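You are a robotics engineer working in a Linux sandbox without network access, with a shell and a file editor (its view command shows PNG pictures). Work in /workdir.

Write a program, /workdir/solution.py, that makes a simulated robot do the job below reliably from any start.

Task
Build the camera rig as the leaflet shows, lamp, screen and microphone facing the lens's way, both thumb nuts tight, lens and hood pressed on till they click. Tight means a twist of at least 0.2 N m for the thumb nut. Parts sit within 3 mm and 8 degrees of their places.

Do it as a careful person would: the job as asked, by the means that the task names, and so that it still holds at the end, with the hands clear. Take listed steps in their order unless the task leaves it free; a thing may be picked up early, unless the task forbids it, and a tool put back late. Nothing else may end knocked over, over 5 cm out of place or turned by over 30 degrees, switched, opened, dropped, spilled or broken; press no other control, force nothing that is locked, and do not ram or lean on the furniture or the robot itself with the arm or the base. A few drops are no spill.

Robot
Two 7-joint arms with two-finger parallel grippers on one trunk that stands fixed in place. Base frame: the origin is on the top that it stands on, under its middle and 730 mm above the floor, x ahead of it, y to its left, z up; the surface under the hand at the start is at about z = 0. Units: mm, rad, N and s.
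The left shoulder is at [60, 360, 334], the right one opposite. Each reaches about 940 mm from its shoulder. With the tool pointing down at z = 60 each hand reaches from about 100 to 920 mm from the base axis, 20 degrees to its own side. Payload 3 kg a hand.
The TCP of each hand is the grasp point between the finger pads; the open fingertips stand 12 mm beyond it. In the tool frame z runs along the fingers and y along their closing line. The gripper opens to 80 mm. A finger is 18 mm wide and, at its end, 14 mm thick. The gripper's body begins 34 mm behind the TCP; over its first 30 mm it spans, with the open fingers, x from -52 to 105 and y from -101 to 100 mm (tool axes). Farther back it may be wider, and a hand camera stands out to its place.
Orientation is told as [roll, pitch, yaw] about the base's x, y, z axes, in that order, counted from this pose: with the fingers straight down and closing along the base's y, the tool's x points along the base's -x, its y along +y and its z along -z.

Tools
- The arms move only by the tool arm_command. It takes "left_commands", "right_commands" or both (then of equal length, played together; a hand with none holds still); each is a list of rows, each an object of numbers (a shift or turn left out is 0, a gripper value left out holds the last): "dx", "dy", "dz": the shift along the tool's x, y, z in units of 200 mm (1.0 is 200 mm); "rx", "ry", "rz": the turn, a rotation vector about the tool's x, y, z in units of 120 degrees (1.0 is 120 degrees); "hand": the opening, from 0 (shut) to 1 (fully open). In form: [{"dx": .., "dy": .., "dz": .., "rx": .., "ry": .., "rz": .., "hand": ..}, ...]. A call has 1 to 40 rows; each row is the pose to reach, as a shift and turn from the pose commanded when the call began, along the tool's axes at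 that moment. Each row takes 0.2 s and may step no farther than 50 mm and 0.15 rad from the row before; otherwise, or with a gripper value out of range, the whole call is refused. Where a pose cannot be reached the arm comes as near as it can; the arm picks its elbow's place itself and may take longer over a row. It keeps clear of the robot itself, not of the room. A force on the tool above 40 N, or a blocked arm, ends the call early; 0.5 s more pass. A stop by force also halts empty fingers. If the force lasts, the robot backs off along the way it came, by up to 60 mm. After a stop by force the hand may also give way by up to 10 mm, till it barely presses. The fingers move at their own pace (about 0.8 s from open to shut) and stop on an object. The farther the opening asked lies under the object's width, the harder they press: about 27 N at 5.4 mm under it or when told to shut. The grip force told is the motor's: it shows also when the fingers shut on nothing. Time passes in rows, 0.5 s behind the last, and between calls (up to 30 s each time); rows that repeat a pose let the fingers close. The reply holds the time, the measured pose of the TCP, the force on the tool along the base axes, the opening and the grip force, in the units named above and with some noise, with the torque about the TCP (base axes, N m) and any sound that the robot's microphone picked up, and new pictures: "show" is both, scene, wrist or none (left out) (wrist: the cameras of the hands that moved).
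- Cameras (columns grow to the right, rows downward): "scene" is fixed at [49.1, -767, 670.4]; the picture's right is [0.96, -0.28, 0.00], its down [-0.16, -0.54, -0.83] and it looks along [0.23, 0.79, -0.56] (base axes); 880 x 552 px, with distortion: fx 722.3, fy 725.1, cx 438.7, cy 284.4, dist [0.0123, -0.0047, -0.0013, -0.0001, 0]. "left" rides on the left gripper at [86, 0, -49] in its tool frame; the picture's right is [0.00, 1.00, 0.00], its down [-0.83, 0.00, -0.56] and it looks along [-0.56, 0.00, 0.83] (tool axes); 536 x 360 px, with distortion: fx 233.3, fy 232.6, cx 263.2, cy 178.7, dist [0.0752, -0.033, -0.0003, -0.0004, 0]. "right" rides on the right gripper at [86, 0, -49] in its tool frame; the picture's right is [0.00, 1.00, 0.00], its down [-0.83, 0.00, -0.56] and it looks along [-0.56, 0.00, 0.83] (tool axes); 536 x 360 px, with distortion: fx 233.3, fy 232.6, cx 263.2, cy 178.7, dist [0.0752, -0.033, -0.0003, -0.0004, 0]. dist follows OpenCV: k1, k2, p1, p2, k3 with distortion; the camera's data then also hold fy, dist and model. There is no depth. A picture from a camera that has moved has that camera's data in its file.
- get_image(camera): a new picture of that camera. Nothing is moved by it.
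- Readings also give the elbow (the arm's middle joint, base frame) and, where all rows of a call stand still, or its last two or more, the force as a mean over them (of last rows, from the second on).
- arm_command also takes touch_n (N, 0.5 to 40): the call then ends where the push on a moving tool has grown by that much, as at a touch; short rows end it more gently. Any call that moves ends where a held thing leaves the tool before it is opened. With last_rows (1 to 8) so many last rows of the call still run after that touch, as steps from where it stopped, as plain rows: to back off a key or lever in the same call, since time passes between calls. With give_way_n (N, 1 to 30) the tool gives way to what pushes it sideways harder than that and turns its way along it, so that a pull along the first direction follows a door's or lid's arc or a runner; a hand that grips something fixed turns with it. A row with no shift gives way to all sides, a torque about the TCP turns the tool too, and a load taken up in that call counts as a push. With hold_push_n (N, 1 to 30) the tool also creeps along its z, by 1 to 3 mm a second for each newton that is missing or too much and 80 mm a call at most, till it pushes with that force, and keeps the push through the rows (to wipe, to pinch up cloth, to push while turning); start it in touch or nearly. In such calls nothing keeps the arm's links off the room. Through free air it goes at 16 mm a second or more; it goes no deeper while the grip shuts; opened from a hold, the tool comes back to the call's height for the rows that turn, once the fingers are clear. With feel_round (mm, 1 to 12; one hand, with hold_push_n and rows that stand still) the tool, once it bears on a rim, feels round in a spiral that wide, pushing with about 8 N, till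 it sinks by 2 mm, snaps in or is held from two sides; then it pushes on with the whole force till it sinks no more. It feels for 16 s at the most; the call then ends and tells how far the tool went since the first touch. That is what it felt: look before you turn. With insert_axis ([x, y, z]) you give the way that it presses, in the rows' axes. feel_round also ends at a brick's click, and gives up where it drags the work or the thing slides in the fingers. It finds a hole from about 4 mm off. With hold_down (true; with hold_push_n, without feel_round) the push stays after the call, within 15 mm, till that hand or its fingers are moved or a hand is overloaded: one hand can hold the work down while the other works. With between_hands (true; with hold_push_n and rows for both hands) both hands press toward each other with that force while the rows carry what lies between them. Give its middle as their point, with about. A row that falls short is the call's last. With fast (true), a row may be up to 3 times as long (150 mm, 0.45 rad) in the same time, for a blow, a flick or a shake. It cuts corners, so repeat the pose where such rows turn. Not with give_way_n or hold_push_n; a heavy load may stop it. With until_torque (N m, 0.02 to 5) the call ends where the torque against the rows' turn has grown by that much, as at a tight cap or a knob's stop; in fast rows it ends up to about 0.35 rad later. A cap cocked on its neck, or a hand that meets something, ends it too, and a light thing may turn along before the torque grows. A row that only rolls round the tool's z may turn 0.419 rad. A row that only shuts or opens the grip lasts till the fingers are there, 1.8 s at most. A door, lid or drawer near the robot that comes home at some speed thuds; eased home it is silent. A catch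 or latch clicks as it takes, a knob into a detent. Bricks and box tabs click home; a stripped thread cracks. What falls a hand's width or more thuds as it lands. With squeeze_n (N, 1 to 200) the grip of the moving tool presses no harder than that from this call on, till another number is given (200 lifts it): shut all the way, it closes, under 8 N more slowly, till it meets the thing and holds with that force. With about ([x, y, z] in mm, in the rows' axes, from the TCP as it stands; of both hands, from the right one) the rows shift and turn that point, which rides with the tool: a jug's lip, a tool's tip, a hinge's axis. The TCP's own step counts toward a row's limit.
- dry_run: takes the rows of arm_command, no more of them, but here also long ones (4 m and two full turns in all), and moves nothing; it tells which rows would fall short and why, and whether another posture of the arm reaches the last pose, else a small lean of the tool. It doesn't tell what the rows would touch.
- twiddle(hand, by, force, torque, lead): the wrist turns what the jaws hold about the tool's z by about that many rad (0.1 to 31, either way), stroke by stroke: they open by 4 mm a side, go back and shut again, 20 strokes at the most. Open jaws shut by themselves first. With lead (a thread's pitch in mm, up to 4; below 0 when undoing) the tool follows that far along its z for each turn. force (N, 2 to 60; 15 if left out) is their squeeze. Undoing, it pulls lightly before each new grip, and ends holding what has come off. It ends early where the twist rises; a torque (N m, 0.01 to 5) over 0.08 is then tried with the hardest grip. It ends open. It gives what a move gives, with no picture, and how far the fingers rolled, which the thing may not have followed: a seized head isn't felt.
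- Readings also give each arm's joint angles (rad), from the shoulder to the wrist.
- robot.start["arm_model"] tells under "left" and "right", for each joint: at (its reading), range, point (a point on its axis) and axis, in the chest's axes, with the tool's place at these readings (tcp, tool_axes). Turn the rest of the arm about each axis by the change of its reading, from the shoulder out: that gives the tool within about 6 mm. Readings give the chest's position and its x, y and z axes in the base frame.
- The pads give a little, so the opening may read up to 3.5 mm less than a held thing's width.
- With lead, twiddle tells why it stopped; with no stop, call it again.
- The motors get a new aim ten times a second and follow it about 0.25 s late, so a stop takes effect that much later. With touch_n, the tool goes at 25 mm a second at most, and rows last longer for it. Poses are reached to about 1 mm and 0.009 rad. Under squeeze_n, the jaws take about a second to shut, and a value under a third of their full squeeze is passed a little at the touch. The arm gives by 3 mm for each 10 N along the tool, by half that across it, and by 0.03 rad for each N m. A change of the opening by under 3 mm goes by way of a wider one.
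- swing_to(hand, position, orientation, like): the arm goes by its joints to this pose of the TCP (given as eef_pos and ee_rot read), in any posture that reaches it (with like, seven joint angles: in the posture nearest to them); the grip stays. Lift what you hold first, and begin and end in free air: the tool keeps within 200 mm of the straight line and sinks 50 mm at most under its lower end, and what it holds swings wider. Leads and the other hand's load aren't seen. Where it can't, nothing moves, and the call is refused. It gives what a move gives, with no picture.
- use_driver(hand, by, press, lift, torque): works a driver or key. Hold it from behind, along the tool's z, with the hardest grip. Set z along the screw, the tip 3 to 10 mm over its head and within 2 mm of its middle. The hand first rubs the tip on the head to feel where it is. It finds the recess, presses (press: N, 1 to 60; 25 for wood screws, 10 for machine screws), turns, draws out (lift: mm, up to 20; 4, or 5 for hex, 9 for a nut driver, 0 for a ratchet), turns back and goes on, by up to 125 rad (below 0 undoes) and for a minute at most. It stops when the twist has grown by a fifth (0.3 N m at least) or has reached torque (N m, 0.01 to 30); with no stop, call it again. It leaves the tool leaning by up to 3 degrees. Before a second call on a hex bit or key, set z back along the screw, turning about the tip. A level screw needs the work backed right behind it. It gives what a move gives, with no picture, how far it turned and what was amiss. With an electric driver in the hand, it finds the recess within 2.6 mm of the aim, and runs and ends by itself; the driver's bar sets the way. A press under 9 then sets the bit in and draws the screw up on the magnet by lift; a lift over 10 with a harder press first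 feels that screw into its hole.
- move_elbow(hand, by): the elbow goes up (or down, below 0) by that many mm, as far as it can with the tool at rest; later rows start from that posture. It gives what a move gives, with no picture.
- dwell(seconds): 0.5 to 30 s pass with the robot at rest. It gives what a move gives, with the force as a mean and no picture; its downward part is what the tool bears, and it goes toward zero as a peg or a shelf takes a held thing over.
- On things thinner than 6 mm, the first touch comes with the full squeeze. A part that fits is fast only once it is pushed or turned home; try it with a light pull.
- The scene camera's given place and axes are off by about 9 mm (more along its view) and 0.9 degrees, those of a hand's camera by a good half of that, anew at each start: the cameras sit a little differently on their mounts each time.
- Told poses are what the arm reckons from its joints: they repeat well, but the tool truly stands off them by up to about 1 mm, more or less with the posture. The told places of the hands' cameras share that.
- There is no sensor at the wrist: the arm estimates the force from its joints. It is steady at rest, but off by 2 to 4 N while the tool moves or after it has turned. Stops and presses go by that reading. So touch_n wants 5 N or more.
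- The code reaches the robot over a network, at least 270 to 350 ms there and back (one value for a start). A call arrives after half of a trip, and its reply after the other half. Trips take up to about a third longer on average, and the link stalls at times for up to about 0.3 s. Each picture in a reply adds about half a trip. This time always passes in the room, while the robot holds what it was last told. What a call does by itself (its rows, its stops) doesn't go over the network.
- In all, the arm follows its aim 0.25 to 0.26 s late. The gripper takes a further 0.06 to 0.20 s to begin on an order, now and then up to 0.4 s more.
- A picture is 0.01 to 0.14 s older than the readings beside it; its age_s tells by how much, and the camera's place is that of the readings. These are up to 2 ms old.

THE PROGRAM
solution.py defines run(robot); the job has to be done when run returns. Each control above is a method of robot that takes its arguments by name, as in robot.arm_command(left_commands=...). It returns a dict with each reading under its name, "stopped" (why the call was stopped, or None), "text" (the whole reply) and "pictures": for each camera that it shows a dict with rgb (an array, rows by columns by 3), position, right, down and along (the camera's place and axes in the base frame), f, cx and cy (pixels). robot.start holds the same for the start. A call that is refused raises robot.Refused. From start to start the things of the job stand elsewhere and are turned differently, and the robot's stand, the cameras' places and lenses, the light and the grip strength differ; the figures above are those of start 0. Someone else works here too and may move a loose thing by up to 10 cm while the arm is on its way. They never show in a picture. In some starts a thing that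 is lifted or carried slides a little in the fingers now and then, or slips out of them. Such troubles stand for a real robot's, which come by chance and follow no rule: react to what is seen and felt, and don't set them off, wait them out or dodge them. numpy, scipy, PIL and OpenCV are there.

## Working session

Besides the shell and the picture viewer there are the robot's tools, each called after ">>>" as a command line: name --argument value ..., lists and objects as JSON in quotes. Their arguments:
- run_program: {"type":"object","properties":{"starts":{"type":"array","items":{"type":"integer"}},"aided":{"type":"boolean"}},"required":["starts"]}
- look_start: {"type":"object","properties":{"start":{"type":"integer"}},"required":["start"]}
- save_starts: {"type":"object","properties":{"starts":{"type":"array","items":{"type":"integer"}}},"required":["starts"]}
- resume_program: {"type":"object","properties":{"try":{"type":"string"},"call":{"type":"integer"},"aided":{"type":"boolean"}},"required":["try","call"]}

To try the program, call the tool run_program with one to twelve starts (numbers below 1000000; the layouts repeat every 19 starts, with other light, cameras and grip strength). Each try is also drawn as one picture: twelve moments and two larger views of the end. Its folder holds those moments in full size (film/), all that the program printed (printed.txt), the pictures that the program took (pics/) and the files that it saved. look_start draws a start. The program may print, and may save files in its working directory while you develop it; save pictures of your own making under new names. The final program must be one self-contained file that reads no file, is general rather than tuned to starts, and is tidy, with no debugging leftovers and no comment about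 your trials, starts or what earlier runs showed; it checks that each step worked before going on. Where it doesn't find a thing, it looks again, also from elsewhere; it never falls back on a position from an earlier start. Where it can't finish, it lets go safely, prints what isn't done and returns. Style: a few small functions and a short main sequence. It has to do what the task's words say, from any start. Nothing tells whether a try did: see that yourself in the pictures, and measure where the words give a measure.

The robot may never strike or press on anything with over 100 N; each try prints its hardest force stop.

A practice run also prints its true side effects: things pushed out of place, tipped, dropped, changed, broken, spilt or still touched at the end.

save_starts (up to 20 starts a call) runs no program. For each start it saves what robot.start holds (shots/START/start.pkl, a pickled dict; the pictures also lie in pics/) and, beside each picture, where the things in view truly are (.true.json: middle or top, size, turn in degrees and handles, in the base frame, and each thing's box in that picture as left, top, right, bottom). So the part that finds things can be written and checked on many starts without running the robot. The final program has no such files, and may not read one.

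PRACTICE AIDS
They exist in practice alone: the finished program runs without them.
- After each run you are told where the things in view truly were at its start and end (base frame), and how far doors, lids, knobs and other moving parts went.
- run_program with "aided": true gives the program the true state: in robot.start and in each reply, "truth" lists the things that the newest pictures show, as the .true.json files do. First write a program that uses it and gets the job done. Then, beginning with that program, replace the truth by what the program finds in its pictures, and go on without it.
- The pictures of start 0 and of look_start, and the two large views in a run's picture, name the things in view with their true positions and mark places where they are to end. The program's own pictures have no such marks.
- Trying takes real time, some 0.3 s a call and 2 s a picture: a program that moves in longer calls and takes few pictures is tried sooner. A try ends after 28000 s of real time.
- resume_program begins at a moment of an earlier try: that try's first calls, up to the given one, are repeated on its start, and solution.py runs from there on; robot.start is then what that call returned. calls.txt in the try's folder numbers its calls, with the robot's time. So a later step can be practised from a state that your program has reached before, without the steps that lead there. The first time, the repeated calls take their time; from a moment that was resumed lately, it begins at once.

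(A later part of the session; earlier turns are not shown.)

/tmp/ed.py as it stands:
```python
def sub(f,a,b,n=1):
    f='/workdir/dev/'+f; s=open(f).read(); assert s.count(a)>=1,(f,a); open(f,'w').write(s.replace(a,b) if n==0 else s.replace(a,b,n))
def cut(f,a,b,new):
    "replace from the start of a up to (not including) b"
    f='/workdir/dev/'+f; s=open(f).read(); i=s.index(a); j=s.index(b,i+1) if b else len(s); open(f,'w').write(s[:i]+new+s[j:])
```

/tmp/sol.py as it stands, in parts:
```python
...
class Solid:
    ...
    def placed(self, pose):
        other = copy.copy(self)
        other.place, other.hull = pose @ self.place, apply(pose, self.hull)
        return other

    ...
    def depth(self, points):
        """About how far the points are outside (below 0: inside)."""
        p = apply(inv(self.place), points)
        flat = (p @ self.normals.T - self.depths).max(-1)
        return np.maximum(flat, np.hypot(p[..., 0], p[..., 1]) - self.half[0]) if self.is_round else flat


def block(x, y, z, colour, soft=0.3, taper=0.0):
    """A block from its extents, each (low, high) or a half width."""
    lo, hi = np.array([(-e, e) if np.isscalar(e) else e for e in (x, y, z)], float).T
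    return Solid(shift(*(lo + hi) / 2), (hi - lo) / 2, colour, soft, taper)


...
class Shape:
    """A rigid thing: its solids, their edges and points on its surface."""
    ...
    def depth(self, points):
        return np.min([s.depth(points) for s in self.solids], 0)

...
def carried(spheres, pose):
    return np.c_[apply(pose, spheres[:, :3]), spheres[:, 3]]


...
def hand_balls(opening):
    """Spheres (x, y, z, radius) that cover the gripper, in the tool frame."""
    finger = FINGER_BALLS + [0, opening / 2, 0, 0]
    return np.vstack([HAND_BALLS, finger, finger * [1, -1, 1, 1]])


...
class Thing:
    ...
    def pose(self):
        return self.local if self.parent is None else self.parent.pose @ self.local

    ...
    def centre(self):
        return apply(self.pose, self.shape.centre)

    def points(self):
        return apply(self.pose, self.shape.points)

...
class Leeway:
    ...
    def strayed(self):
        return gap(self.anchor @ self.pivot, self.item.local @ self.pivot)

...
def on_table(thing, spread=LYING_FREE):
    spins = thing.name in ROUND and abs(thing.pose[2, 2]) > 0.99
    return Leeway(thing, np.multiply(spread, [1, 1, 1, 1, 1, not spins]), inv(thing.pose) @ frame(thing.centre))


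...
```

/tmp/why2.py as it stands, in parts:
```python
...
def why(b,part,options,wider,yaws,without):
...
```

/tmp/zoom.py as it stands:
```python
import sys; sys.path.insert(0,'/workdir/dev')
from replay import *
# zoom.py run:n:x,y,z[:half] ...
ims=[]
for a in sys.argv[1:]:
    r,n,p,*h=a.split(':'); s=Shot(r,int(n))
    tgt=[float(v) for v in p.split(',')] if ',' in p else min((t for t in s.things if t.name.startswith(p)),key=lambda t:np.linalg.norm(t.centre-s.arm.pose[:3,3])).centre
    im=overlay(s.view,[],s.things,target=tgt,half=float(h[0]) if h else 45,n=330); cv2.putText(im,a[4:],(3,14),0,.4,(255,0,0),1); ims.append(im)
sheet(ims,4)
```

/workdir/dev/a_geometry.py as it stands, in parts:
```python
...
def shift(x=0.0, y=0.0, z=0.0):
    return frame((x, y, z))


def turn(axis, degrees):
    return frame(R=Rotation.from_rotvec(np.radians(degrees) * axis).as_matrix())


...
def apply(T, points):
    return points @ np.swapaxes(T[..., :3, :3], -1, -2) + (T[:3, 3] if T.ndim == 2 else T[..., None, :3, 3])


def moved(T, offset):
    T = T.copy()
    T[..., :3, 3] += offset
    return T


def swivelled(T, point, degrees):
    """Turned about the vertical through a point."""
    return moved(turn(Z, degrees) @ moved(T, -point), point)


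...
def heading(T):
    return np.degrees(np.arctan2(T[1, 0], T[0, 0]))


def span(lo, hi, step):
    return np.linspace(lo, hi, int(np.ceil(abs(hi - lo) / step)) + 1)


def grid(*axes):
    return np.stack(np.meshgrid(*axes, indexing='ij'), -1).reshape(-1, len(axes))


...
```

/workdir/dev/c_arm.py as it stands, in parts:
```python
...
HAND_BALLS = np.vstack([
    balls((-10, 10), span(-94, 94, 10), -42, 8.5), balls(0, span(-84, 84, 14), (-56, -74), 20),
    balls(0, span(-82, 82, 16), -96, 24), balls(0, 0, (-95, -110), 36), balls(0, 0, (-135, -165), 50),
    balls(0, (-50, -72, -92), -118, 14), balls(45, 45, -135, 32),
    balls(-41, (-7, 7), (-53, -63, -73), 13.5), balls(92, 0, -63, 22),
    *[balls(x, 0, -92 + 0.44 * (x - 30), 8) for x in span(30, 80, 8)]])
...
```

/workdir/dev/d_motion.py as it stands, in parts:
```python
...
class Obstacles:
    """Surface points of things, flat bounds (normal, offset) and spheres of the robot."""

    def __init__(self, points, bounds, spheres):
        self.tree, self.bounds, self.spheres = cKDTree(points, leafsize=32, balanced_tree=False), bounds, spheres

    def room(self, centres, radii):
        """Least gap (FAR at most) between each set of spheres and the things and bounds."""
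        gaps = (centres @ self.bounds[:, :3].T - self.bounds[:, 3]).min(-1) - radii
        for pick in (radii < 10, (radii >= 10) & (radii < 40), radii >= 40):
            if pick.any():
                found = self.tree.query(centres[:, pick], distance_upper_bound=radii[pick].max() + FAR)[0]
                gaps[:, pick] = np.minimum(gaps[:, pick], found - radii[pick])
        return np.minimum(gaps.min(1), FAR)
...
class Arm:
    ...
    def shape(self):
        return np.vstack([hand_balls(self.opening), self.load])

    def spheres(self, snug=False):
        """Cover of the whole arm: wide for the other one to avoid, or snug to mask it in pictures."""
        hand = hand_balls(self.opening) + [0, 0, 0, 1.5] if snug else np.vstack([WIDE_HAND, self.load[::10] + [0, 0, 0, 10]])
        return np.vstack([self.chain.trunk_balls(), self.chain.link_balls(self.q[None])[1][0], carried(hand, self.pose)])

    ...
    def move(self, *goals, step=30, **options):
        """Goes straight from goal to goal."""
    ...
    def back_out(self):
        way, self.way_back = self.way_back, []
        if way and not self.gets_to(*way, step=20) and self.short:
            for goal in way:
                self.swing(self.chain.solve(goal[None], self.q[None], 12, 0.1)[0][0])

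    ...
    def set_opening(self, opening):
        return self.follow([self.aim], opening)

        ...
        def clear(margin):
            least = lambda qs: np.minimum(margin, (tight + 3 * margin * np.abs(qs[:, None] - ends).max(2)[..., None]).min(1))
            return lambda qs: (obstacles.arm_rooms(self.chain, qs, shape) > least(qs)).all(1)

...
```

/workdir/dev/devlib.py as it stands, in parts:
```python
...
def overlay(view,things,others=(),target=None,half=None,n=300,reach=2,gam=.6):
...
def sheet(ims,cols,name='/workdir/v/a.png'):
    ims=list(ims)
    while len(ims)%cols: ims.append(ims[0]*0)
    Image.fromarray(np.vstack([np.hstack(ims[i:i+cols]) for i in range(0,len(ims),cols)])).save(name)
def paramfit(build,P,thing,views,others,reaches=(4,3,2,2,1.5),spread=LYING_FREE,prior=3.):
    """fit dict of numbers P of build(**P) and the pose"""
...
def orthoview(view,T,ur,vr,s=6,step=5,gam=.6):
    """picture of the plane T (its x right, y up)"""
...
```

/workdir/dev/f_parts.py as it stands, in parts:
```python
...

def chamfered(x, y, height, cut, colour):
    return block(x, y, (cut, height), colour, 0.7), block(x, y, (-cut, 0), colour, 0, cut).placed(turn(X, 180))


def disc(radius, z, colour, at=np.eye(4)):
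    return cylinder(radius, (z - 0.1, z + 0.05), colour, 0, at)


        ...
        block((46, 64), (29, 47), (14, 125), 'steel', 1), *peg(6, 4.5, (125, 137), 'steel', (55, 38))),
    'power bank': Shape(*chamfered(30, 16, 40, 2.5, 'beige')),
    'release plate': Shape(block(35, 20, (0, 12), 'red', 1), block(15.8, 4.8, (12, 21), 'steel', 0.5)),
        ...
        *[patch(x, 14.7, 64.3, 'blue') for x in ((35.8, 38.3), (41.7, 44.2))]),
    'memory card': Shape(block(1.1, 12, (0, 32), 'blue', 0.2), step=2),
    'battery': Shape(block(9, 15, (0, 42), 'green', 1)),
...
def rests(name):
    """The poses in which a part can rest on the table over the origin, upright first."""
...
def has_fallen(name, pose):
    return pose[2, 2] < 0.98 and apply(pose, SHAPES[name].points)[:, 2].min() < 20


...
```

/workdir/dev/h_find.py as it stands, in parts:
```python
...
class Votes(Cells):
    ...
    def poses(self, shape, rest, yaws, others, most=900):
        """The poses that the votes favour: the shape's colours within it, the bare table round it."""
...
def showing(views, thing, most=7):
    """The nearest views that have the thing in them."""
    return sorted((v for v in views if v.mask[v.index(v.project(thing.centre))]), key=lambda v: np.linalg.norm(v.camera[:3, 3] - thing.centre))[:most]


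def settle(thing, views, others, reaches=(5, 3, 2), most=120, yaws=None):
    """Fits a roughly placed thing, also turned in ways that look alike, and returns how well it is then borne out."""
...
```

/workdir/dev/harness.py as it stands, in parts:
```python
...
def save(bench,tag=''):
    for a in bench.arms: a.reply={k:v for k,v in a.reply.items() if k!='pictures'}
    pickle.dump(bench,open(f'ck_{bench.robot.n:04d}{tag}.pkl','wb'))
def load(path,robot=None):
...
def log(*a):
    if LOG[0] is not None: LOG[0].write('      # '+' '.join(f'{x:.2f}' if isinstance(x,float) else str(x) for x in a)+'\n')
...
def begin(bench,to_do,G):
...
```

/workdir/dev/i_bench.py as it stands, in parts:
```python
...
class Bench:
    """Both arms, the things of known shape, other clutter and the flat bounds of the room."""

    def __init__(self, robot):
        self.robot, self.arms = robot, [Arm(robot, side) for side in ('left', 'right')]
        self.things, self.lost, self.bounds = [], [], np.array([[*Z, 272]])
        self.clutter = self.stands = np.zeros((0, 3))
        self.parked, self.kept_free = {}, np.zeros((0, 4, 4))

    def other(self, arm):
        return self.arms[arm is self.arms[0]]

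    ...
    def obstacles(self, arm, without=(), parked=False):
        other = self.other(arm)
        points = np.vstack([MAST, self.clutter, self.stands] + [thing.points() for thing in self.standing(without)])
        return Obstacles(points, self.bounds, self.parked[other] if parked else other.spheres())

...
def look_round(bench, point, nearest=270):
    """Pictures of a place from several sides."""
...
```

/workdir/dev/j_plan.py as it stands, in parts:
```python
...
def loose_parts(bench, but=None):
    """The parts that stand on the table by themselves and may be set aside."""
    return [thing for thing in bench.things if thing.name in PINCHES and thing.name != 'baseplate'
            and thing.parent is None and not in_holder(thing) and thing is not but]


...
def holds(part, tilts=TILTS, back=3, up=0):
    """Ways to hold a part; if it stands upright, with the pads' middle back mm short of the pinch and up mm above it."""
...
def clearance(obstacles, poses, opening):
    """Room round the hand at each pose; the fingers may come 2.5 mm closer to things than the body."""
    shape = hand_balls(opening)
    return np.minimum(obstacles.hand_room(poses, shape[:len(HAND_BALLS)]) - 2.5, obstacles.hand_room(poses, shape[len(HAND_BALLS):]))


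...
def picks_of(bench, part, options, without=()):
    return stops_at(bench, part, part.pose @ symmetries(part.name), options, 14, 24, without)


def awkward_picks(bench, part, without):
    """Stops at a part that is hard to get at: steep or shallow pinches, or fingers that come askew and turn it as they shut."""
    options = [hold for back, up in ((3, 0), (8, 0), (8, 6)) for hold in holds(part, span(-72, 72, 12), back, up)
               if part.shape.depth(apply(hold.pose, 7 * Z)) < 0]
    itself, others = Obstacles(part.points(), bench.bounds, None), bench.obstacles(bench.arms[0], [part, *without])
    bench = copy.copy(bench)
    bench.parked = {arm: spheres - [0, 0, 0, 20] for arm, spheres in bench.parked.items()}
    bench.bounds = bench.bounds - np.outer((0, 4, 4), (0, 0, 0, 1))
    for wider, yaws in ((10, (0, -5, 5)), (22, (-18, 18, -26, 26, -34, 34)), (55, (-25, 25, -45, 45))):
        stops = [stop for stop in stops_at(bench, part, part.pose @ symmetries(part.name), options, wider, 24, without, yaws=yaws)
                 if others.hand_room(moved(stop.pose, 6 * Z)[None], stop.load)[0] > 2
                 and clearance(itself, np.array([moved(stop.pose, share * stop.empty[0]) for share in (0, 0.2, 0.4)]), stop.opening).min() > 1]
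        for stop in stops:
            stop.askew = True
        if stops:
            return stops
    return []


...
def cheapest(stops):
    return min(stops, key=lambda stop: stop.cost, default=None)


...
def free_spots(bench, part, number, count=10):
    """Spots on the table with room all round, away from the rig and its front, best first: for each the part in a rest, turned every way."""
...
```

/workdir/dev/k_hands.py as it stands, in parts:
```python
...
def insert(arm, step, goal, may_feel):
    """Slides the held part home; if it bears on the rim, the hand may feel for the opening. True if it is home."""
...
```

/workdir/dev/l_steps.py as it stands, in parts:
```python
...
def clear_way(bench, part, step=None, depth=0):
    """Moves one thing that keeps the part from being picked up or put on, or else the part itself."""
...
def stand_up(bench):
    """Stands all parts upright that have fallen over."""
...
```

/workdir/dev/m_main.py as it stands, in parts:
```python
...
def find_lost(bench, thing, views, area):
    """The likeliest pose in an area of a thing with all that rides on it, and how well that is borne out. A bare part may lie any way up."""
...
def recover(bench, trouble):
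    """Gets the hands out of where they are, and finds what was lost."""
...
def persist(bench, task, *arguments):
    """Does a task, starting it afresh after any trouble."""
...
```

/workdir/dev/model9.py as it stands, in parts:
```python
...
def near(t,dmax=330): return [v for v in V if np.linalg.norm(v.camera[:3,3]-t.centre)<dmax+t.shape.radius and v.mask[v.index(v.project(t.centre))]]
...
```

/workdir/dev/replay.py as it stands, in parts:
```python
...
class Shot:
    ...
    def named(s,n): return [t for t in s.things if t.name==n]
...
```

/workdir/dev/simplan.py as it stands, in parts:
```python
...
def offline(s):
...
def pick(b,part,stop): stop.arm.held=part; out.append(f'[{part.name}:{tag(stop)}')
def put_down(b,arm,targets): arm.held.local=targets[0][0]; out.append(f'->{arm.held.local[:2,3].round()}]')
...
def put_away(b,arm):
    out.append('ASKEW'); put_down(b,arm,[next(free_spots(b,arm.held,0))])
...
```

```bash
cd /workdir; cat > /tmp/fl.py <<'E'
import sys; sys.path.insert(0,'/workdir/dev')
from replay import *
import m_main
m_main.log=lambda *a: print(*a)
# fl.py run name n1,n2,.. x,y
run,name,ns,xy=sys.argv[1:5]; S=[Shot(run,int(n)) for n in ns.split(',')]; s=S[-1]
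class B(Bench):
    def __init__(s): pass
b=B(); b.things=s.things; views=[x.view for x in S]
p=np.array([float(v) for v in xy.split(',')])
t=min((t for t in s.things if t.name.startswith(name)),key=lambda t:np.linalg.norm(t.centre[:2]-p)); t.parent=None
t0=time.time(); belief,pose=find_lost(b,t,views,(p-200,p+200)); t.local=pose
print(belief,t.centre,pose[2,:3],time.time()-t0)
sheet([overlay(v,[t],s.things,n=330) for v in showing(views,t,4)],4)
E
python3 /tmp/fl.py 025_start47 power 113,115,117,119 460,0; grep -n -B14 "look again microphone" runs/025_start26/calls.log | grep "get_image\|look again" | cut -c1-90;  grep -n -B14 "look again thumb" runs/020_start24/calls.log | grep "get_image\|look again" | cut -c1-90
```

```text
finds 0.90@[463.  36.] 1.06@[467.  40.] 0.71@[464.  39.] 0.60@[454.  46.]
1.0226679870801756 [466.59  40.18  16.  ] [ 0.  1. -0.] 4.827122211456299
725-513 get_image {'camera': 'right'}
727-515 get_image {'camera': 'right'}
729-517 get_image {'camera': 'right'}
732-519 get_image {'camera': 'right'}
734-521 get_image {'camera': 'right'}
737-524 get_image {'camera': 'right'}
738:      # look again microphone 0.54 [ 351.03 -144.71    0.  ]
772-558 get_image {'camera': 'right'}
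774-560 get_image {'camera': 'right'}
776-562 get_image {'camera': 'right'}
778-564 get_image {'camera': 'right'}
780-566 get_image {'camera': 'right'}
782-568 get_image {'camera': 'right'}
784-570 get_image {'camera': 'right'}
786:      # look again microphone 0.65 [ 395.88 -452.13    0.  ]
819-604 get_image {'camera': 'right'}
821-606 get_image {'camera': 'right'}
823-608 get_image {'camera': 'right'}
825-610 get_image {'camera': 'right'}
827-612 get_image {'camera': 'right'}
829-614 get_image {'camera': 'right'}
831-616 get_image {'camera': 'right'}
833:      # look again microphone 0.66 [ 396.23 -459.51   -0.  ]
390-261 get_image {'camera': 'right'}
392-263 get_image {'camera': 'right'}
394-265 get_image {'camera': 'right'}
396-267 get_image {'camera': 'right'}
397:      # look again thumb nut 0.80 [277.48  73.17  -0.  ]
```

View /workdir/v/a.png

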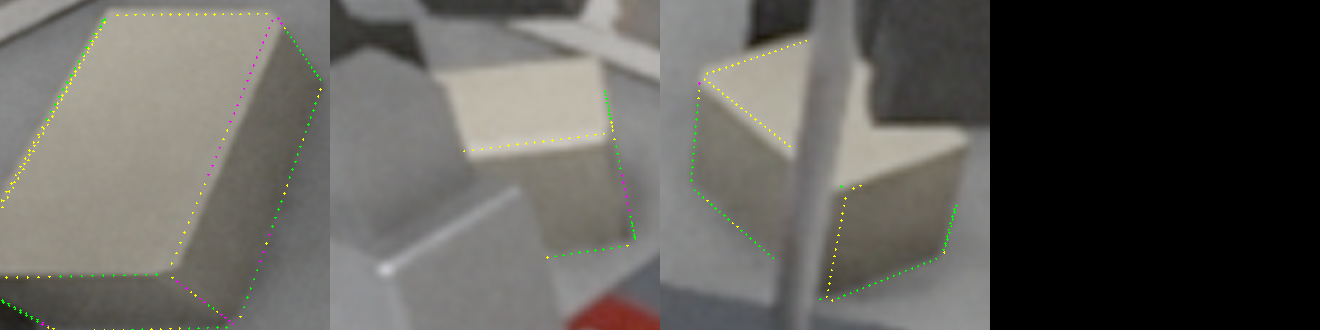

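```bash
cd /workdir; cat > /tmp/pb.py <<'E'
import sys; sys.path.insert(0,'/workdir/dev')
from replay import *
S=[Shot('025_start47',n) for n in (113,115,117,119,125)]; s=S[-1]; views=[x.view for x in S]
t=s.named('power bank')[0]; others=[o for o in s.things if o is not t]
best=[]
for yaw in range(0,180,15):
    t.local=shift(466.6,40.2)@turn(Z,yaw)@rests('power bank')[1]; best.append((settle(t,views,others,yaws=(0,)),t.local))
P0=max(best,key=lambda b:b[0])[1]; ims=[]
for flip in (0,180):
    t.local=P0; t.local=swivelled(P0,t.centre,flip); t.shape=SHAPES['power bank']
    print(flip,[round(settle(t,v,others,yaws=(0,),most=m),2) for v,m in ((views[:4],120),(views[:4],400),(views[4:],400),(views,400))])
    print(paramfit(lambda x,y,h,c:Shape(*chamfered(x,y,h,c,'beige')),dict(x=30,y=16,h=40,c=2.5),t,views,others))
    ims+=[overlay(v,[t],s.things,n=440) for v in (views[0],views[3],views[4])]
sheet(ims,3)
E
python3 /tmp/pb.py
```

```text
0 [np.float64(1.03), np.float64(1.04), np.float64(0.99), np.float64(1.02)]
x=29.67 y=14.07 h=41.24 c=-0.02
180 [np.float64(1.07), np.float64(1.07), np.float64(0.59), np.float64(0.9)]
x=29.60 y=14.81 h=39.82 c=-0.54
```

View /workdir/v/a.png

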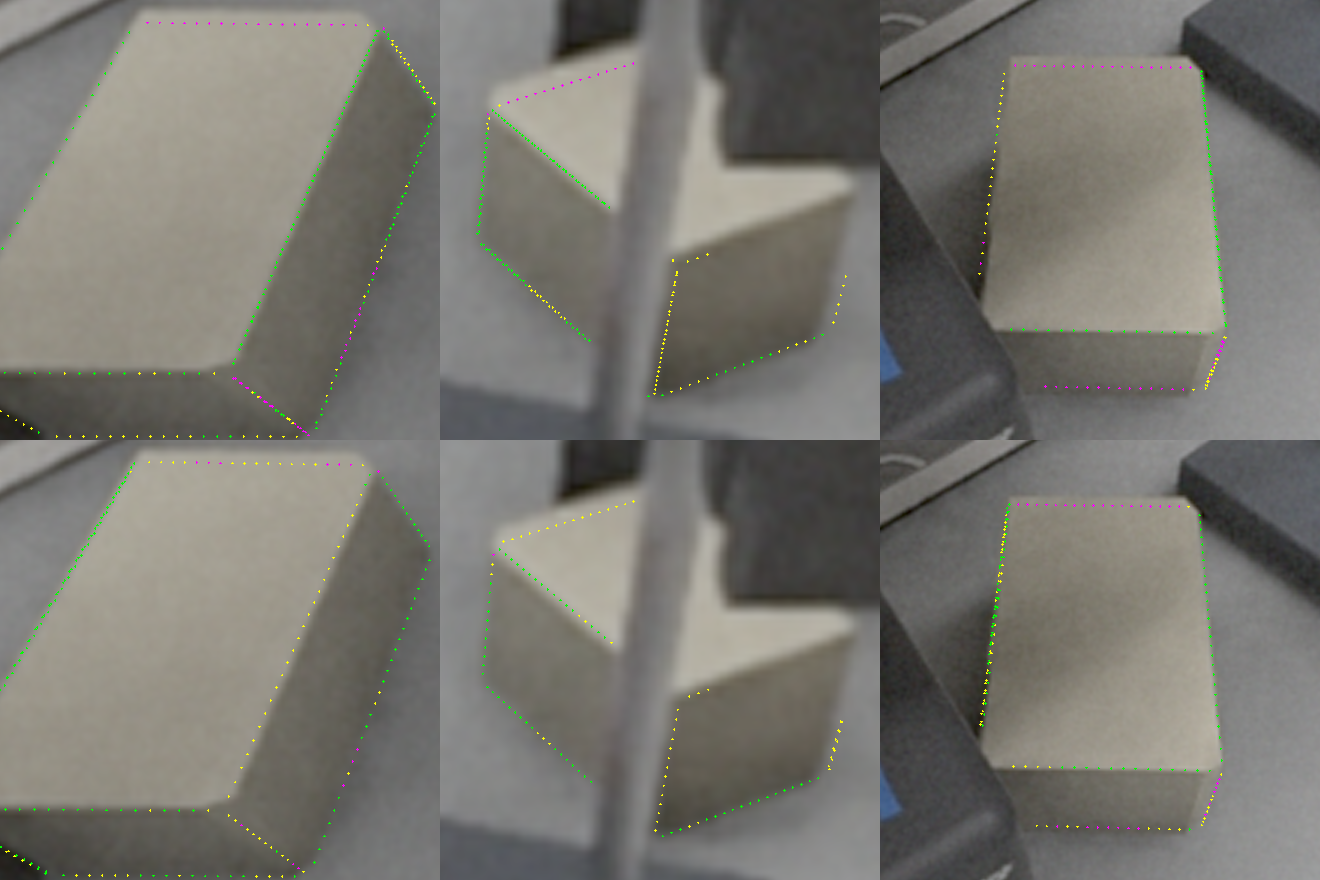

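```bash
cd /workdir; cat > /tmp/pb.py <<'E'
import sys; sys.path.insert(0,'/workdir/dev')
from replay import *
S=[Shot('025_start47',n) for n in (113,115,117,119,125)]; s=S[-1]; views=[x.view for x in S]
t=s.named('power bank')[0]; others=[o for o in s.things if o is not t]
best=[]
for yaw in range(0,180,15):
    t.local=shift(466.6,40.2)@turn(Z,yaw)@rests('power bank')[1]; best.append((settle(t,views,others,yaws=(0,)),t.local))
P0=max(best,key=lambda b:b[0])[1]; ims=[]
for flip in (0,180):
    t.local=P0; t.local=swivelled(P0,t.centre,flip); t.shape=SHAPES['power bank']; a=t.local
    l=on_table(t,(9,9,9,9,9,9)); print(fit([l],views,others,(8,6,4,3,2,2)),l.strayed())
    print(flip,[round(float(fit([on_table(t,(.01,)*6)],v,others,(2,))[0]),2) for v in [[v] for v in views]])
    ims+=[overlay(v,[t],s.things,n=440) for v in (views[0],views[3],views[4])]
sheet(ims,3)
E
python3 /tmp/pb.py
```

```text
[0.6] [-0.92 -0.15  0.36  4.6  -4.63  0.49]
0 [0.58, 0.64, 0.6, 0.67, 0.49]
[0.63] [ 0.32  1.27  0.74  3.67 -3.41  0.34]
180 [0.65, 0.69, 0.56, 0.74, 0.49]
```

View /workdir/v/a.png

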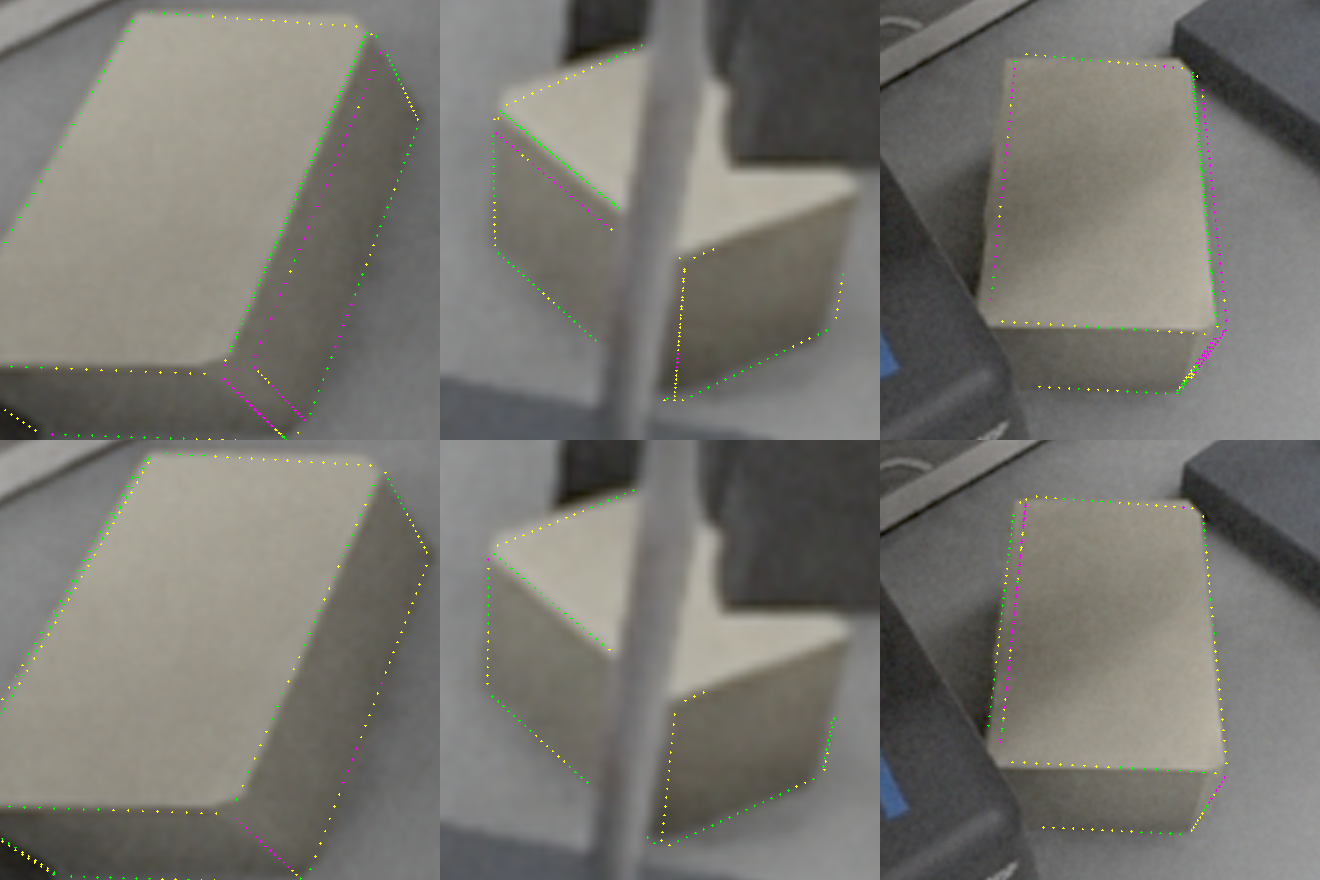

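```bash
cd /workdir; cat > /tmp/pb.py <<'E'
import sys; sys.path.insert(0,'/workdir/dev')
from replay import *
S=[Shot('025_start47',n) for n in (113,119,125,144,170,102)]; s=S[2]; views=[x.view for x in S]
t=s.named('power bank')[0]; others=[o for o in s.things if o is not t]
best=[]
for yaw in range(0,180,15):
    t.local=shift(466.6,40.2)@turn(Z,yaw)@rests('power bank')[1]; best.append((settle(t,views[:3],others,yaws=(0,)),t.local))
t.local=max(best,key=lambda b:b[0])[1]
T=t.pose@shift(0,16,0)@turn(X,-90)
ims=[orthoview(v,T,(-38,38),(-50,10),s=5.5) for v in views[:5]]
ims.append(orthoview(views[2],t.pose@shift(-30,0,0)@turn(Y,90)@turn(Z,90),(-38,38),(-10,50),s=5.5))
print([x.arm.side for x in S])
sheet(ims,3)
E
python3 /tmp/pb.py
```

```text
['right', 'right', 'left', 'right', 'right', 'right']
```

View /workdir/v/a.png

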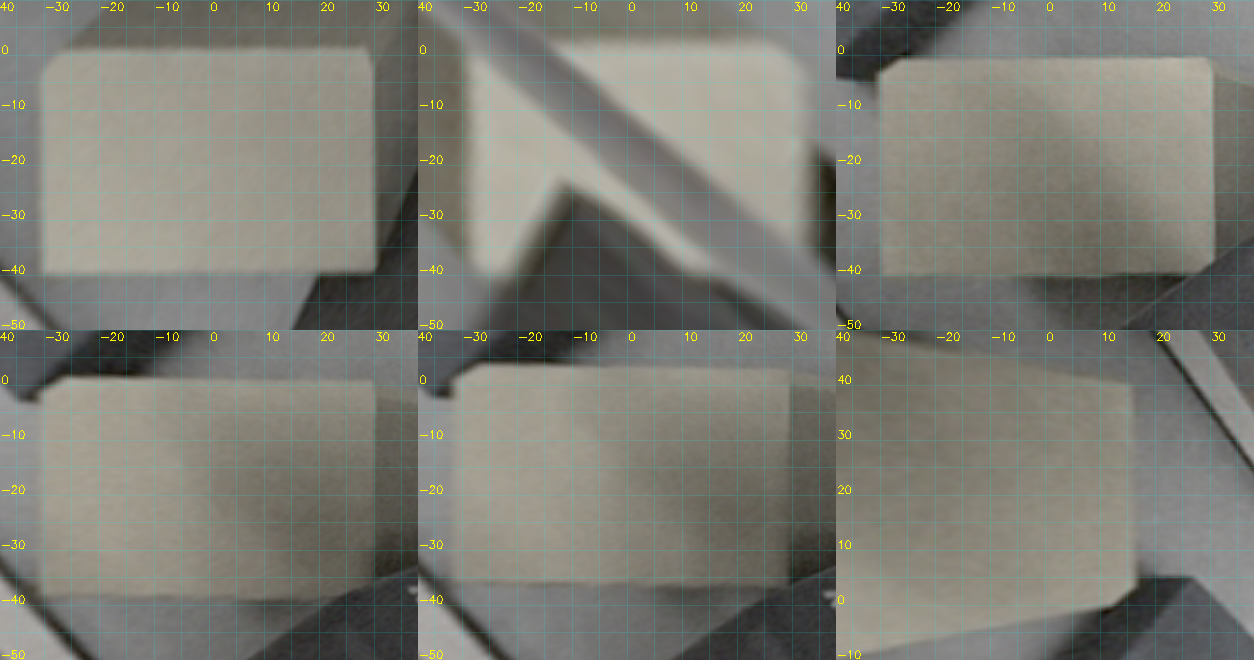

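```bash
cd /workdir; python3 - <<'E'
import sys; sys.path.insert(0,'/tmp')
from ed import *
cut('f_parts.py',"def chamfered(","def disc(",'''def chamfered(x, y, height, colour):
    return block(x, y, (3.5, height), colour, 0.7), block(x, y, (-3.5, 0), colour, 0, 2).placed(turn(X, 180))


''')
sub('f_parts.py',"chamfered(30, 16, 40, 2.5, 'beige')","chamfered(30, 16, 40, 'beige')")
E
cat > /tmp/pb.py <<'E'
import sys; sys.path.insert(0,'/workdir/dev')
from replay import *
S=[Shot('025_start47',n) for n in (113,115,117,119,125,144,170,188)]; s=S[4]; views=[x.view for x in S]
t=s.named('power bank')[0]; others=[o for o in s.things if o is not t]
best=[]
for yaw in range(0,180,15):
    t.local=shift(466.6,40.2)@turn(Z,yaw)@rests('power bank')[1]; best.append((settle(t,views[:4],others,yaws=(0,)),t.local))
P0=max(best,key=lambda b:b[0])[1]; ims=[]
for flip in (0,180):
    r=[]
    for v,m in ((views[:4],120),(views[:4],400),(views[4:5],400),(views[5:6],400),(views[6:7],400),(views[7:8],400)):
        t.local=P0; t.local=swivelled(P0,t.centre,flip)
        r.append(round(float(settle(t,v,others,(8,5,3,2),yaws=(0,),most=m)),2))
        if m==400 and len(r)<5: ims.append(overlay(v[0],[t],s.things,n=440))
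    print(flip,r)
sheet(ims,3)
E
python3 /tmp/pb.py
```

```text
0 [1.08, 1.08, 0.94, 0.79, 0.8, 0.99]
180 [1.09, 1.08, 0.9, 0.84, 0.62, 0.75]
```

View /workdir/v/a.png

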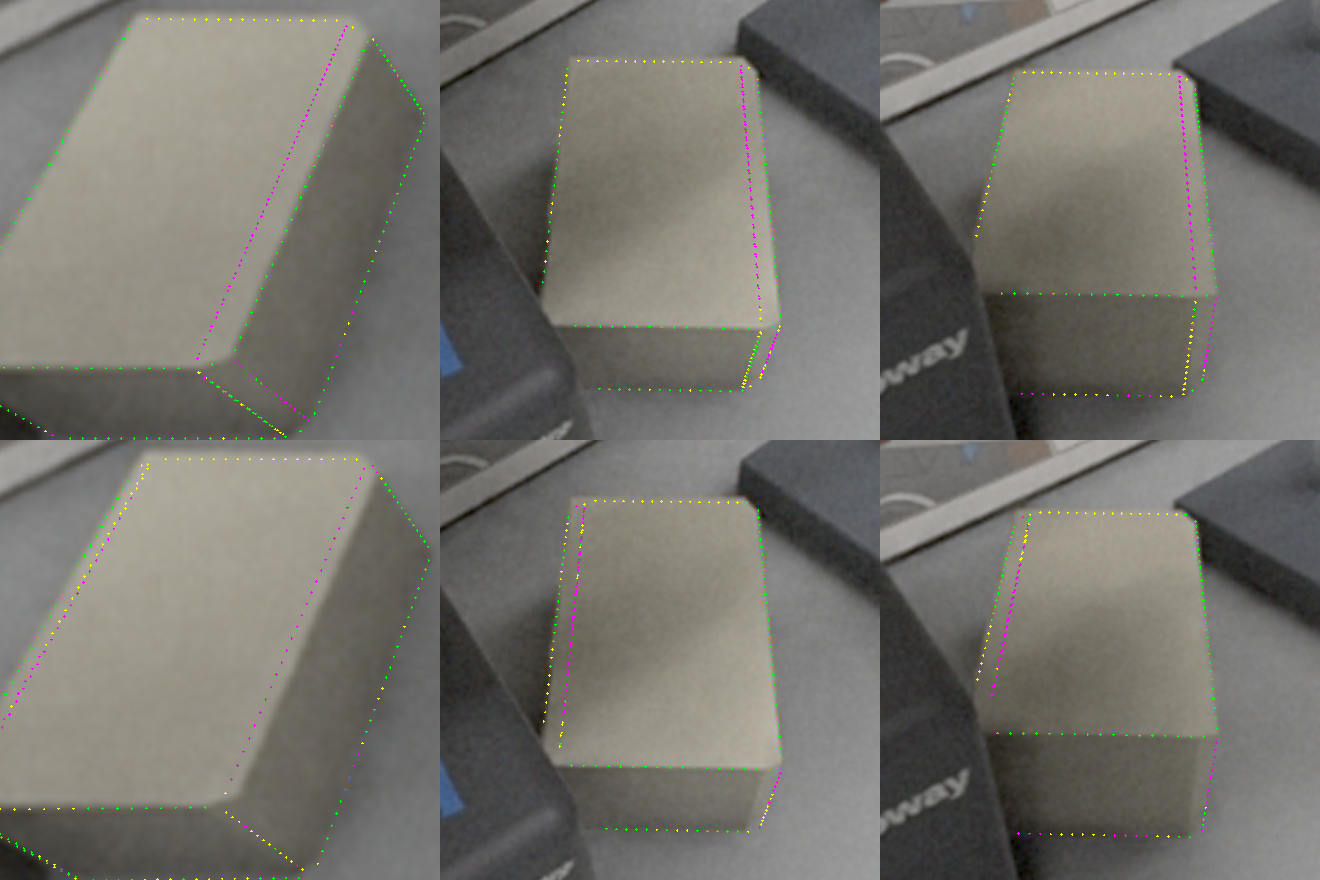

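```bash
cd /workdir; sed -i "s/block(x, y, (3.5, height), colour, 0.7), block(x, y, (-3.5, 0), colour, 0, 2)/block(x, y, (3.6, height), colour, 0.3), block(x, y, (-3.6, 0), colour, 0, 1.8)/" dev/f_parts.py; sed -i "s/chamfered(30, 16, 40/chamfered(30.2, 16, 40/" dev/f_parts.py; python3 /tmp/pb.py; python3 /tmp/fl.py 025_start26 micro 513,515,517,519,521,524 350,-150
```

```text
0 [1.17, 1.18, 1.07, 0.94, 0.95, 1.13]
180 [1.05, 1.06, 1.01, 0.94, 0.93, 1.02]
finds 0.66@[438.  24.] 0.59@[450.  14.] 0.47@[526.  21.] 0.49@[ 373. -158.] 0.45@[530.  13.] 0.60@[433.  21.] 0.58@[453.  15.]
0.6579334628900636 [438.23  23.81  17.49] [-0.  0.  1.] 17.04294729232788
```

View /workdir/v/a.png

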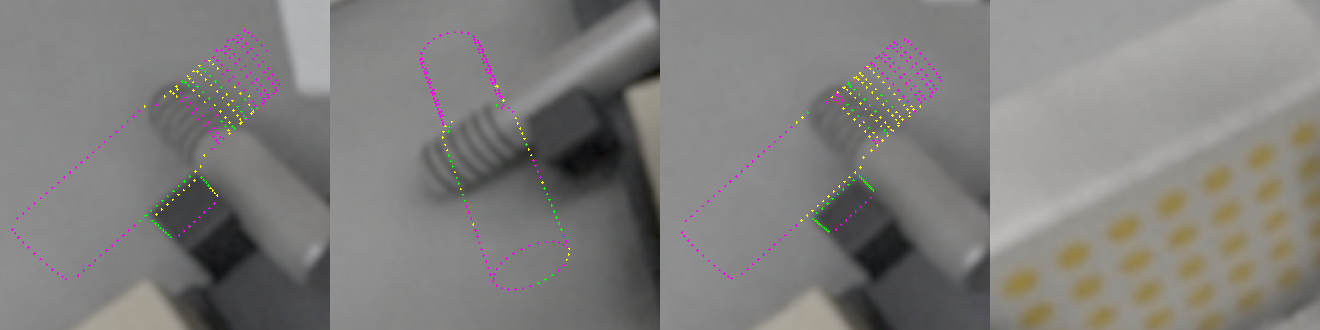

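```bash
cd /workdir; python3 /tmp/zoom.py 025_start26:513:445,10,10:70 025_start26:515:445,10,10:70 025_start26:517:445,10,10:70 025_start26:519:445,10,10:70 025_start26:521:445,10,10:70 025_start26:524:445,10,10:70 025_start26:558:445,10,10:70 025_start26:564:445,10,10:70
```

```text
(no output)
```

View /workdir/v/a.png

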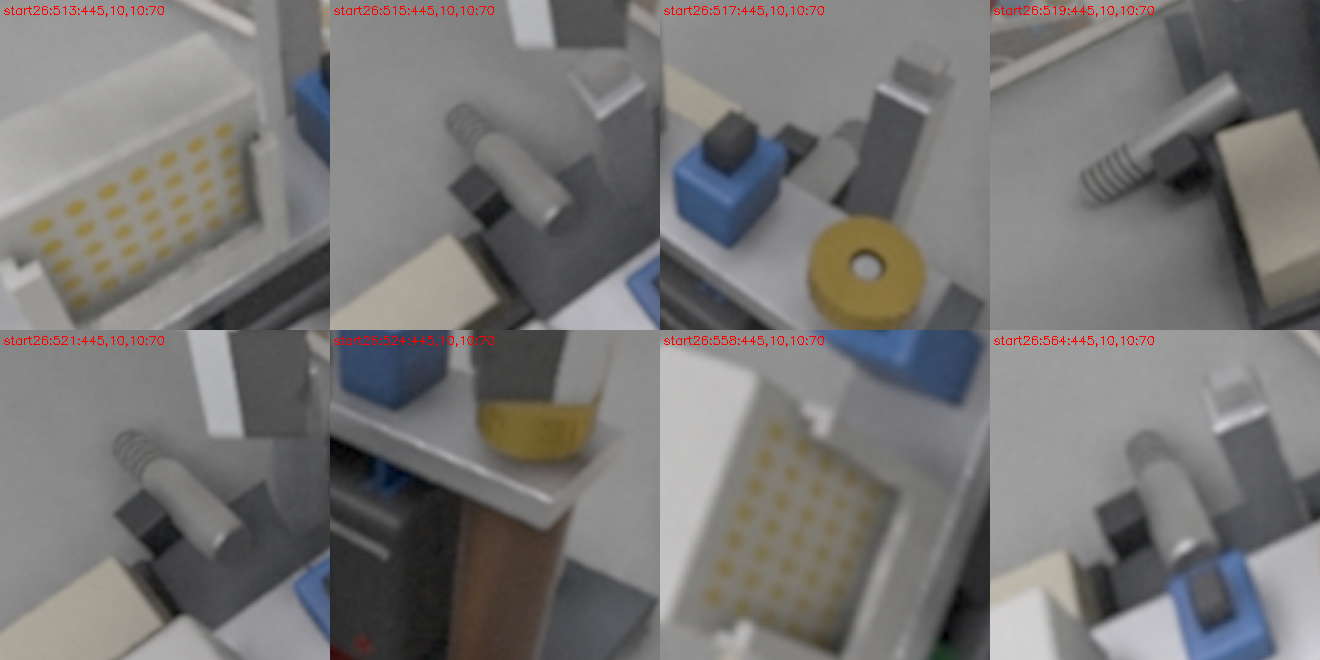

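```bash
cd /workdir; cat > dev/topple.py <<'E'
"""practice only: lays parts on their sides in the open, then lets the recovery stand them up"""
import sys; sys.path.insert(0,'/workdir/dev')
from harness import *
import harness
from m_main import *
def lay(bench,part):
    picks=picks_of(bench,part,holds(part))
    if not picks: clear_way(bench,part); picks=picks_of(bench,part,holds(part))
    stop=cheapest(picks); pick(bench,part,stop); arm=stop.arm
    spot=next(free_spots(bench,part,0))[0][:3,3]; poses=[]
    for k in range(60):
        R=turn(Z,RNG.uniform(0,360))@turn((X,Y)[part.name in('memory card','battery','microphone')],RNG.choice([-1,1])*RNG.uniform(45,70))
        P=R@shift(*-part.shape.centre); T=P@inv(part.local)
        low=min(apply(P,part.shape.points)[:,2].min()-25,(carried(hand_balls(arm.opening+20),T)@[0,0,1,-1]).min()-12)
        poses.append((-low,moved(T,spot-low*Z)))
    assert bench.go(arm,[p for _,p in sorted(poses,key=lambda p:p[0])])
    log('>>>>> let fall',part.name,part.centre)
    arm.set_opening(min(80,arm.opening+25))
    part.parent,part.local=None,shift(*part.centre[:2]); arm.held,arm.load,arm.way_back=None,arm.load[:0],[]
    arm.move(moved(arm.aim,90*Z))
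def trial(robot,plan):
    bench,_=begin(Bench(robot),[],globals())
    persist(bench,explore)
    y=bench.named('baseplate')[0].pose[:2,3]
    for name in plan(robot):
        part=bench.named(name)[0]; t0=bench.robot.clock
        try:
            persist(bench,lay,part); save(bench,'_laid')
            bench.lost.append(part)
            def task(bench):
                recover(bench,None)
                for arm in bench.arms:
                    if arm.held: put_away(bench,arm)
                stand_up(bench)
            persist(bench,task)
            print(name,'stands',bench.robot.clock-t0); log('>>>>> stands',name)
            look_round(bench,part.centre,200)
        except (Stuck,AssertionError) as e:
            print(name,'FAILED',e); log('>>>>> FAILED',name,e); bench.lost.clear()
            if has_fallen(part.name,part.pose): part.local=shift(*part.centre[:2])
            for arm in bench.arms:
                arm.back_out()
                if arm.held: arm.set_opening(80); arm.held.parent,arm.held.local=None,shift(*arm.held.centre[:2]); arm.held,arm.load=None,arm.load[:0]
E
python3 - <<'E'
import pickle
for s in (1,3,4,6,7,13):
    d=pickle.load(open(f'/workdir/shots/{s}/start.pkl','rb')); print(s,d['left_eef_pos'])
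E
python3 dev/simplan.py 12 2>&1 | tail -3
```

```text
1 [556.1, 67.4, 350.2]
3 [598.5, 209.1, 353.1]
4 [669.6, 185.1, 353.6]
6 [546.9, 263.1, 329.5]
7 [617.2, 212.0, 320.5]
13 [593.5, 30.1, 311.5]
12 [416.  58.] -103 70s (8s) [release plate:rw32t-0 ->[ 597. -312.]] nut spin room 2 **windscreen: no hand gets at the windscreen** monitor:lw20t60/1.8
```

```bash
cd /workdir; cat > /tmp/why3.py <<'E'
import sys; sys.argv=sys.argv[:1]; sys.path.insert(0,'/tmp')
from why2 import *
b=offline(12); part=b.named('windscreen')[0]; print(b.bounds,part.pose[:3,3])
for more in (0,4):
    b.bounds=b.bounds-np.outer((0,more,more),(0,0,0,1)); b.parked={a:s-[0,0,0,5*more] for a,s in b.parked.items()}
    options=[hold for back, up in ((3, 0), (8, 0), (8, 6)) for hold in holds(part, span(-72, 72, 12), back, up) if part.shape.depth(apply(hold.pose, 7 * Z)) < 0]
    why(b,part,options,10,(0,-5,5),loose_parts(b))
print(len(awkward_picks(offline(12),part,[])))
ob=b.obstacles(b.arms[0],[part,*loose_parts(b)]); P=ob.tree.data; near=P[np.linalg.norm(P-part.centre,axis=1)<150]; print(len(near),near.min(0),near.max(0),len(b.clutter))
E
python3 /tmp/why3.py
```

```text
[[   0.      0.      1.      0.  ]
 [  -1.     -0.     -0.   -740.71]
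 [  -0.     -1.     -0.   -653.44]] [ 694.01 -256.8     0.  ]
   best (np.float64(-1.7), 48, -140) fits 0 empty 0 ways 0 
   best (np.float64(-0.3), 48, -140) fits 0 empty 0 ways 0 
0
750 [ 559.98 -399.8     0.  ] [ 711.52 -192.89  154.2 ] 11822
```

```bash
cd /workdir; cat > /tmp/why4.py <<'E'
import sys; sys.argv=sys.argv[:1]; sys.path.insert(0,'/tmp')
from why2 import *
b=offline(12); part=b.named('windscreen')[0]
ob=b.obstacles(b.arms[0],[part,*loose_parts(b)])
def cl(v,bounds):
    ob.bounds=bounds
    T=np.array([shift(*part.pose[:2,3],z)@turn(Z,yaw)@turn(Y,tilt)@turn(X,roll)@TOOL_DOWN@shift(0,side,-back) for yaw,tilt,z,back,side,roll in v])
    c=clearance(ob,T,39); return c,T
for tag,side,roll,z,back in (('plain',0,0,19,3),('high',0,0,25,8),('side4',4,0,25,8),('roll10',0,10,25,8)):
    v=grid(span(-180,180,1.5),span(-72,72,6),(z,),(back,),(-side,side)[:1+bool(side)],(-roll,roll)[:1+bool(roll)])
    for more in (0,4):
        c,T=cl(v,b.bounds-np.outer((0,more,more),(0,0,0,1))); k=c.argmax(); S=carried(hand_balls(39),T[k])
        d=ob.tree.query(S[:,:3])[0]-S[:,3]
        print(tag,more,c[k].round(1),v[k],'n>0.2',(c>.2).sum(),'wall',(741+more-S[:,0]-S[:,3]).min().round(1),'things',d.min().round(1),S[d.argmin()])
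E
python3 /tmp/why4.py
```

```text
plain 0 -2.1 [-139.5   54.    19.     3.     0.     0. ] n>0.2 0 wall 0.7 things 2.6 [ 609.75 -205.15   53.54    8.5 ]
plain 4 0.1 [-139.5   54.    19.     3.     0.     0. ] n>0.2 0 wall 4.7 things 2.6 [ 609.75 -205.15   53.54    8.5 ]
high 0 -0.3 [-141.   54.   25.    8.    0.    0.] n>0.2 0 wall 6.2 things 2.2 [ 680.23 -373.48   86.13   24.  ]
high 4 -0.1 [-139.5   48.    25.     8.     0.     0. ] n>0.2 0 wall 4.6 things 2.4 [ 609.8  -205.11   65.89    8.5 ]
side4 0 0.6 [-138.   54.   25.    8.   -4.    0.] n>0.2 1 wall 4.0 things 3.1 [ 587.32 -347.48  126.69   50.  ]
side4 4 0.7 [-141.   48.   25.    8.    4.    0.] n>0.2 2 wall 4.5 things 3.2 [ 613.7  -206.03   65.89    8.5 ]
roll10 0 1.9 [-130.5   54.    25.     8.     0.    10. ] n>0.2 1 wall 5.3 things 4.4 [ 603.54 -206.82   52.44    8.5 ]
roll10 4 3.2 [-129.   54.   25.    8.    0.   10.] n>0.2 4 wall 7.0 things 5.7 [ 583.92 -345.01  125.14   50.  ]
```

```bash
cd /workdir; python3 - <<'E'
import sys; sys.path.insert(0,'/tmp')
from ed import *
sub('d_motion.py','''"""Surface points of things, flat bounds (normal, offset) and spheres of the robot."""

    def __init__(self, points, bounds, spheres):
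        self.tree, self.bounds, self.spheres = cKDTree(points, leafsize=32, balanced_tree=False), bounds, spheres
''','''"""Surface points of things, flat bounds (normal, offset), spheres of the robot, and the berth that the gripper's body is to give them."""

    def __init__(self, points, bounds, spheres, berth):
        self.tree, self.bounds, self.spheres, self.berth = cKDTree(points, leafsize=32, balanced_tree=False), bounds, spheres, berth
''')
sub('i_bench.py',"else other.spheres())","else other.spheres(), self.berth)")
sub('i_bench.py',"    def __init__(self, robot):\n        self.robot, self.arms","    berth = 2.5\n\n    def __init__(self, robot):\n        self.robot, self.arms")
sub('i_bench.py','flat bounds of the room."""\n\n    berth','flat bounds of the room."""\n    berth')
sub('j_plan.py',"the fingers may come 2.5 mm closer to things than the body","the fingers need no berth")
sub('j_plan.py',"shape[:len(HAND_BALLS)]) - 2.5,","shape[:len(HAND_BALLS)]) - obstacles.berth,")
sub('j_plan.py',"Obstacles(part.points(), bench.bounds, None)","Obstacles(part.points(), bench.bounds, None, bench.berth)")
sub('j_plan.py',"    bench.bounds = bench.bounds - np.outer((0, 4, 4), (0, 0, 0, 1))\n","")
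sub('j_plan.py',"for wider, yaws in ((10, (0, -5, 5)), (22, (-18, 18, -26, 26, -34, 34)), (55, (-25, 25, -45, 45))):",
"for bench.berth, wider, yaws in ((2.5, 10, (0, -5, 5)), (2.5, 22, (-18, 18, -26, 26, -34, 34)), (2.5, 55, (-25, 25, -45, 45)), (0, 10, span(-6, 6, 3))):")
E
cat > /tmp/why3.py <<'E'
import sys; sys.path.insert(0,'/workdir/dev')
from simplan import *
b=offline(12); part=b.named('windscreen')[0]; t0=time.time()
S=awkward_picks(b,part,loose_parts(b)); print(len(S),time.time()-t0)
for s in sorted(S,key=lambda s:s.cost)[:6]:
    ob=b.obstacles(s.arm,[part,*loose_parts(b)]); print(tag(s),round(s.cost,1),s.pose[:3,3],s.empty.round().tolist(),s.laden.round().tolist(),clearance(ob,s.pose[None],s.opening))
E
python3 /tmp/why3.py
```

```text
0 4.334074258804321
```

```bash
cd /workdir; cat > /tmp/why3.py <<'E'
import sys; sys.argv=sys.argv[:1]; sys.path.insert(0,'/tmp')
from why2 import *
b=offline(12); part=b.named('windscreen')[0]; print([(l.pose[:2,3],heading(l.pose)) for l in b.named('leaflet')])
b.berth=0; b.parked={a:s-[0,0,0,20] for a,s in b.parked.items()}
for st in (12,6):
    options=[hold for back, up in ((3, 0), (8, 0), (8, 6)) for hold in holds(part, span(-72, 72, st), back, up) if part.shape.depth(apply(hold.pose, 7 * Z)) < 0]
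    why(b,part,options,10,span(-6,6,3),loose_parts(b))
E
python3 /tmp/why3.py; cat dev/top.py | head -30
```

```text
[(array([516.71,  18.44]), np.float64(-1.6559810879794186)), (array([ 518.85, -611.29]), np.float64(0.6315605987533501))]
   best (np.float64(0.9), 48, -141) fits 2 empty 0 ways 0 
   best (np.float64(1.7), 54, -141) fits 5 empty 2 ways 2 | left ik 0 | right ik 6 best gaps(hand,links,other,trunk,self) [ 11. -17. 472. 253. 274.] n ok 0 final 0 
from harness import *
from devlib import *
def top(bench,s=.6,xr=(-60,780),yr=(-850,750)):
    im=np.full((int((xr[1]-xr[0])*s),int((yr[1]-yr[0])*s),3),200,np.uint8); px=lambda p:(int((yr[1]-p[1])*s),int((xr[1]-p[0])*s))
    C=bench.clutter
    for p in C[np.argsort(C[:,2])]: cv2.circle(im,px(p),1,(255,max(0,int(255-p[2]*1.75)),0),-1)
    for t in bench.things:
        for so in t.shape.solids:
            h=cv2.convexHull(np.array([px(p) for p in apply(t.pose,so.hull)])); cv2.fillConvexPoly(im,h,tuple(float(c) for c in COLOURS[so.colour]*160)); cv2.polylines(im,[h],True,(0,0,0))
    for t in bench.things:
        if t.name=='baseplate': cv2.line(im,px(t.pose[:3,3]),px(apply(t.pose,np.array([0,-120,0.]))),(255,0,0),2)
    for y in(360,-360): cv2.circle(im,px((60,y)),int(80*s),(0,0,0))
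    return im
if __name__=='__main__':
    sheet([top(load(f)) for f in sys.argv[1:]],2 if len(sys.argv)>2 else 1)
```

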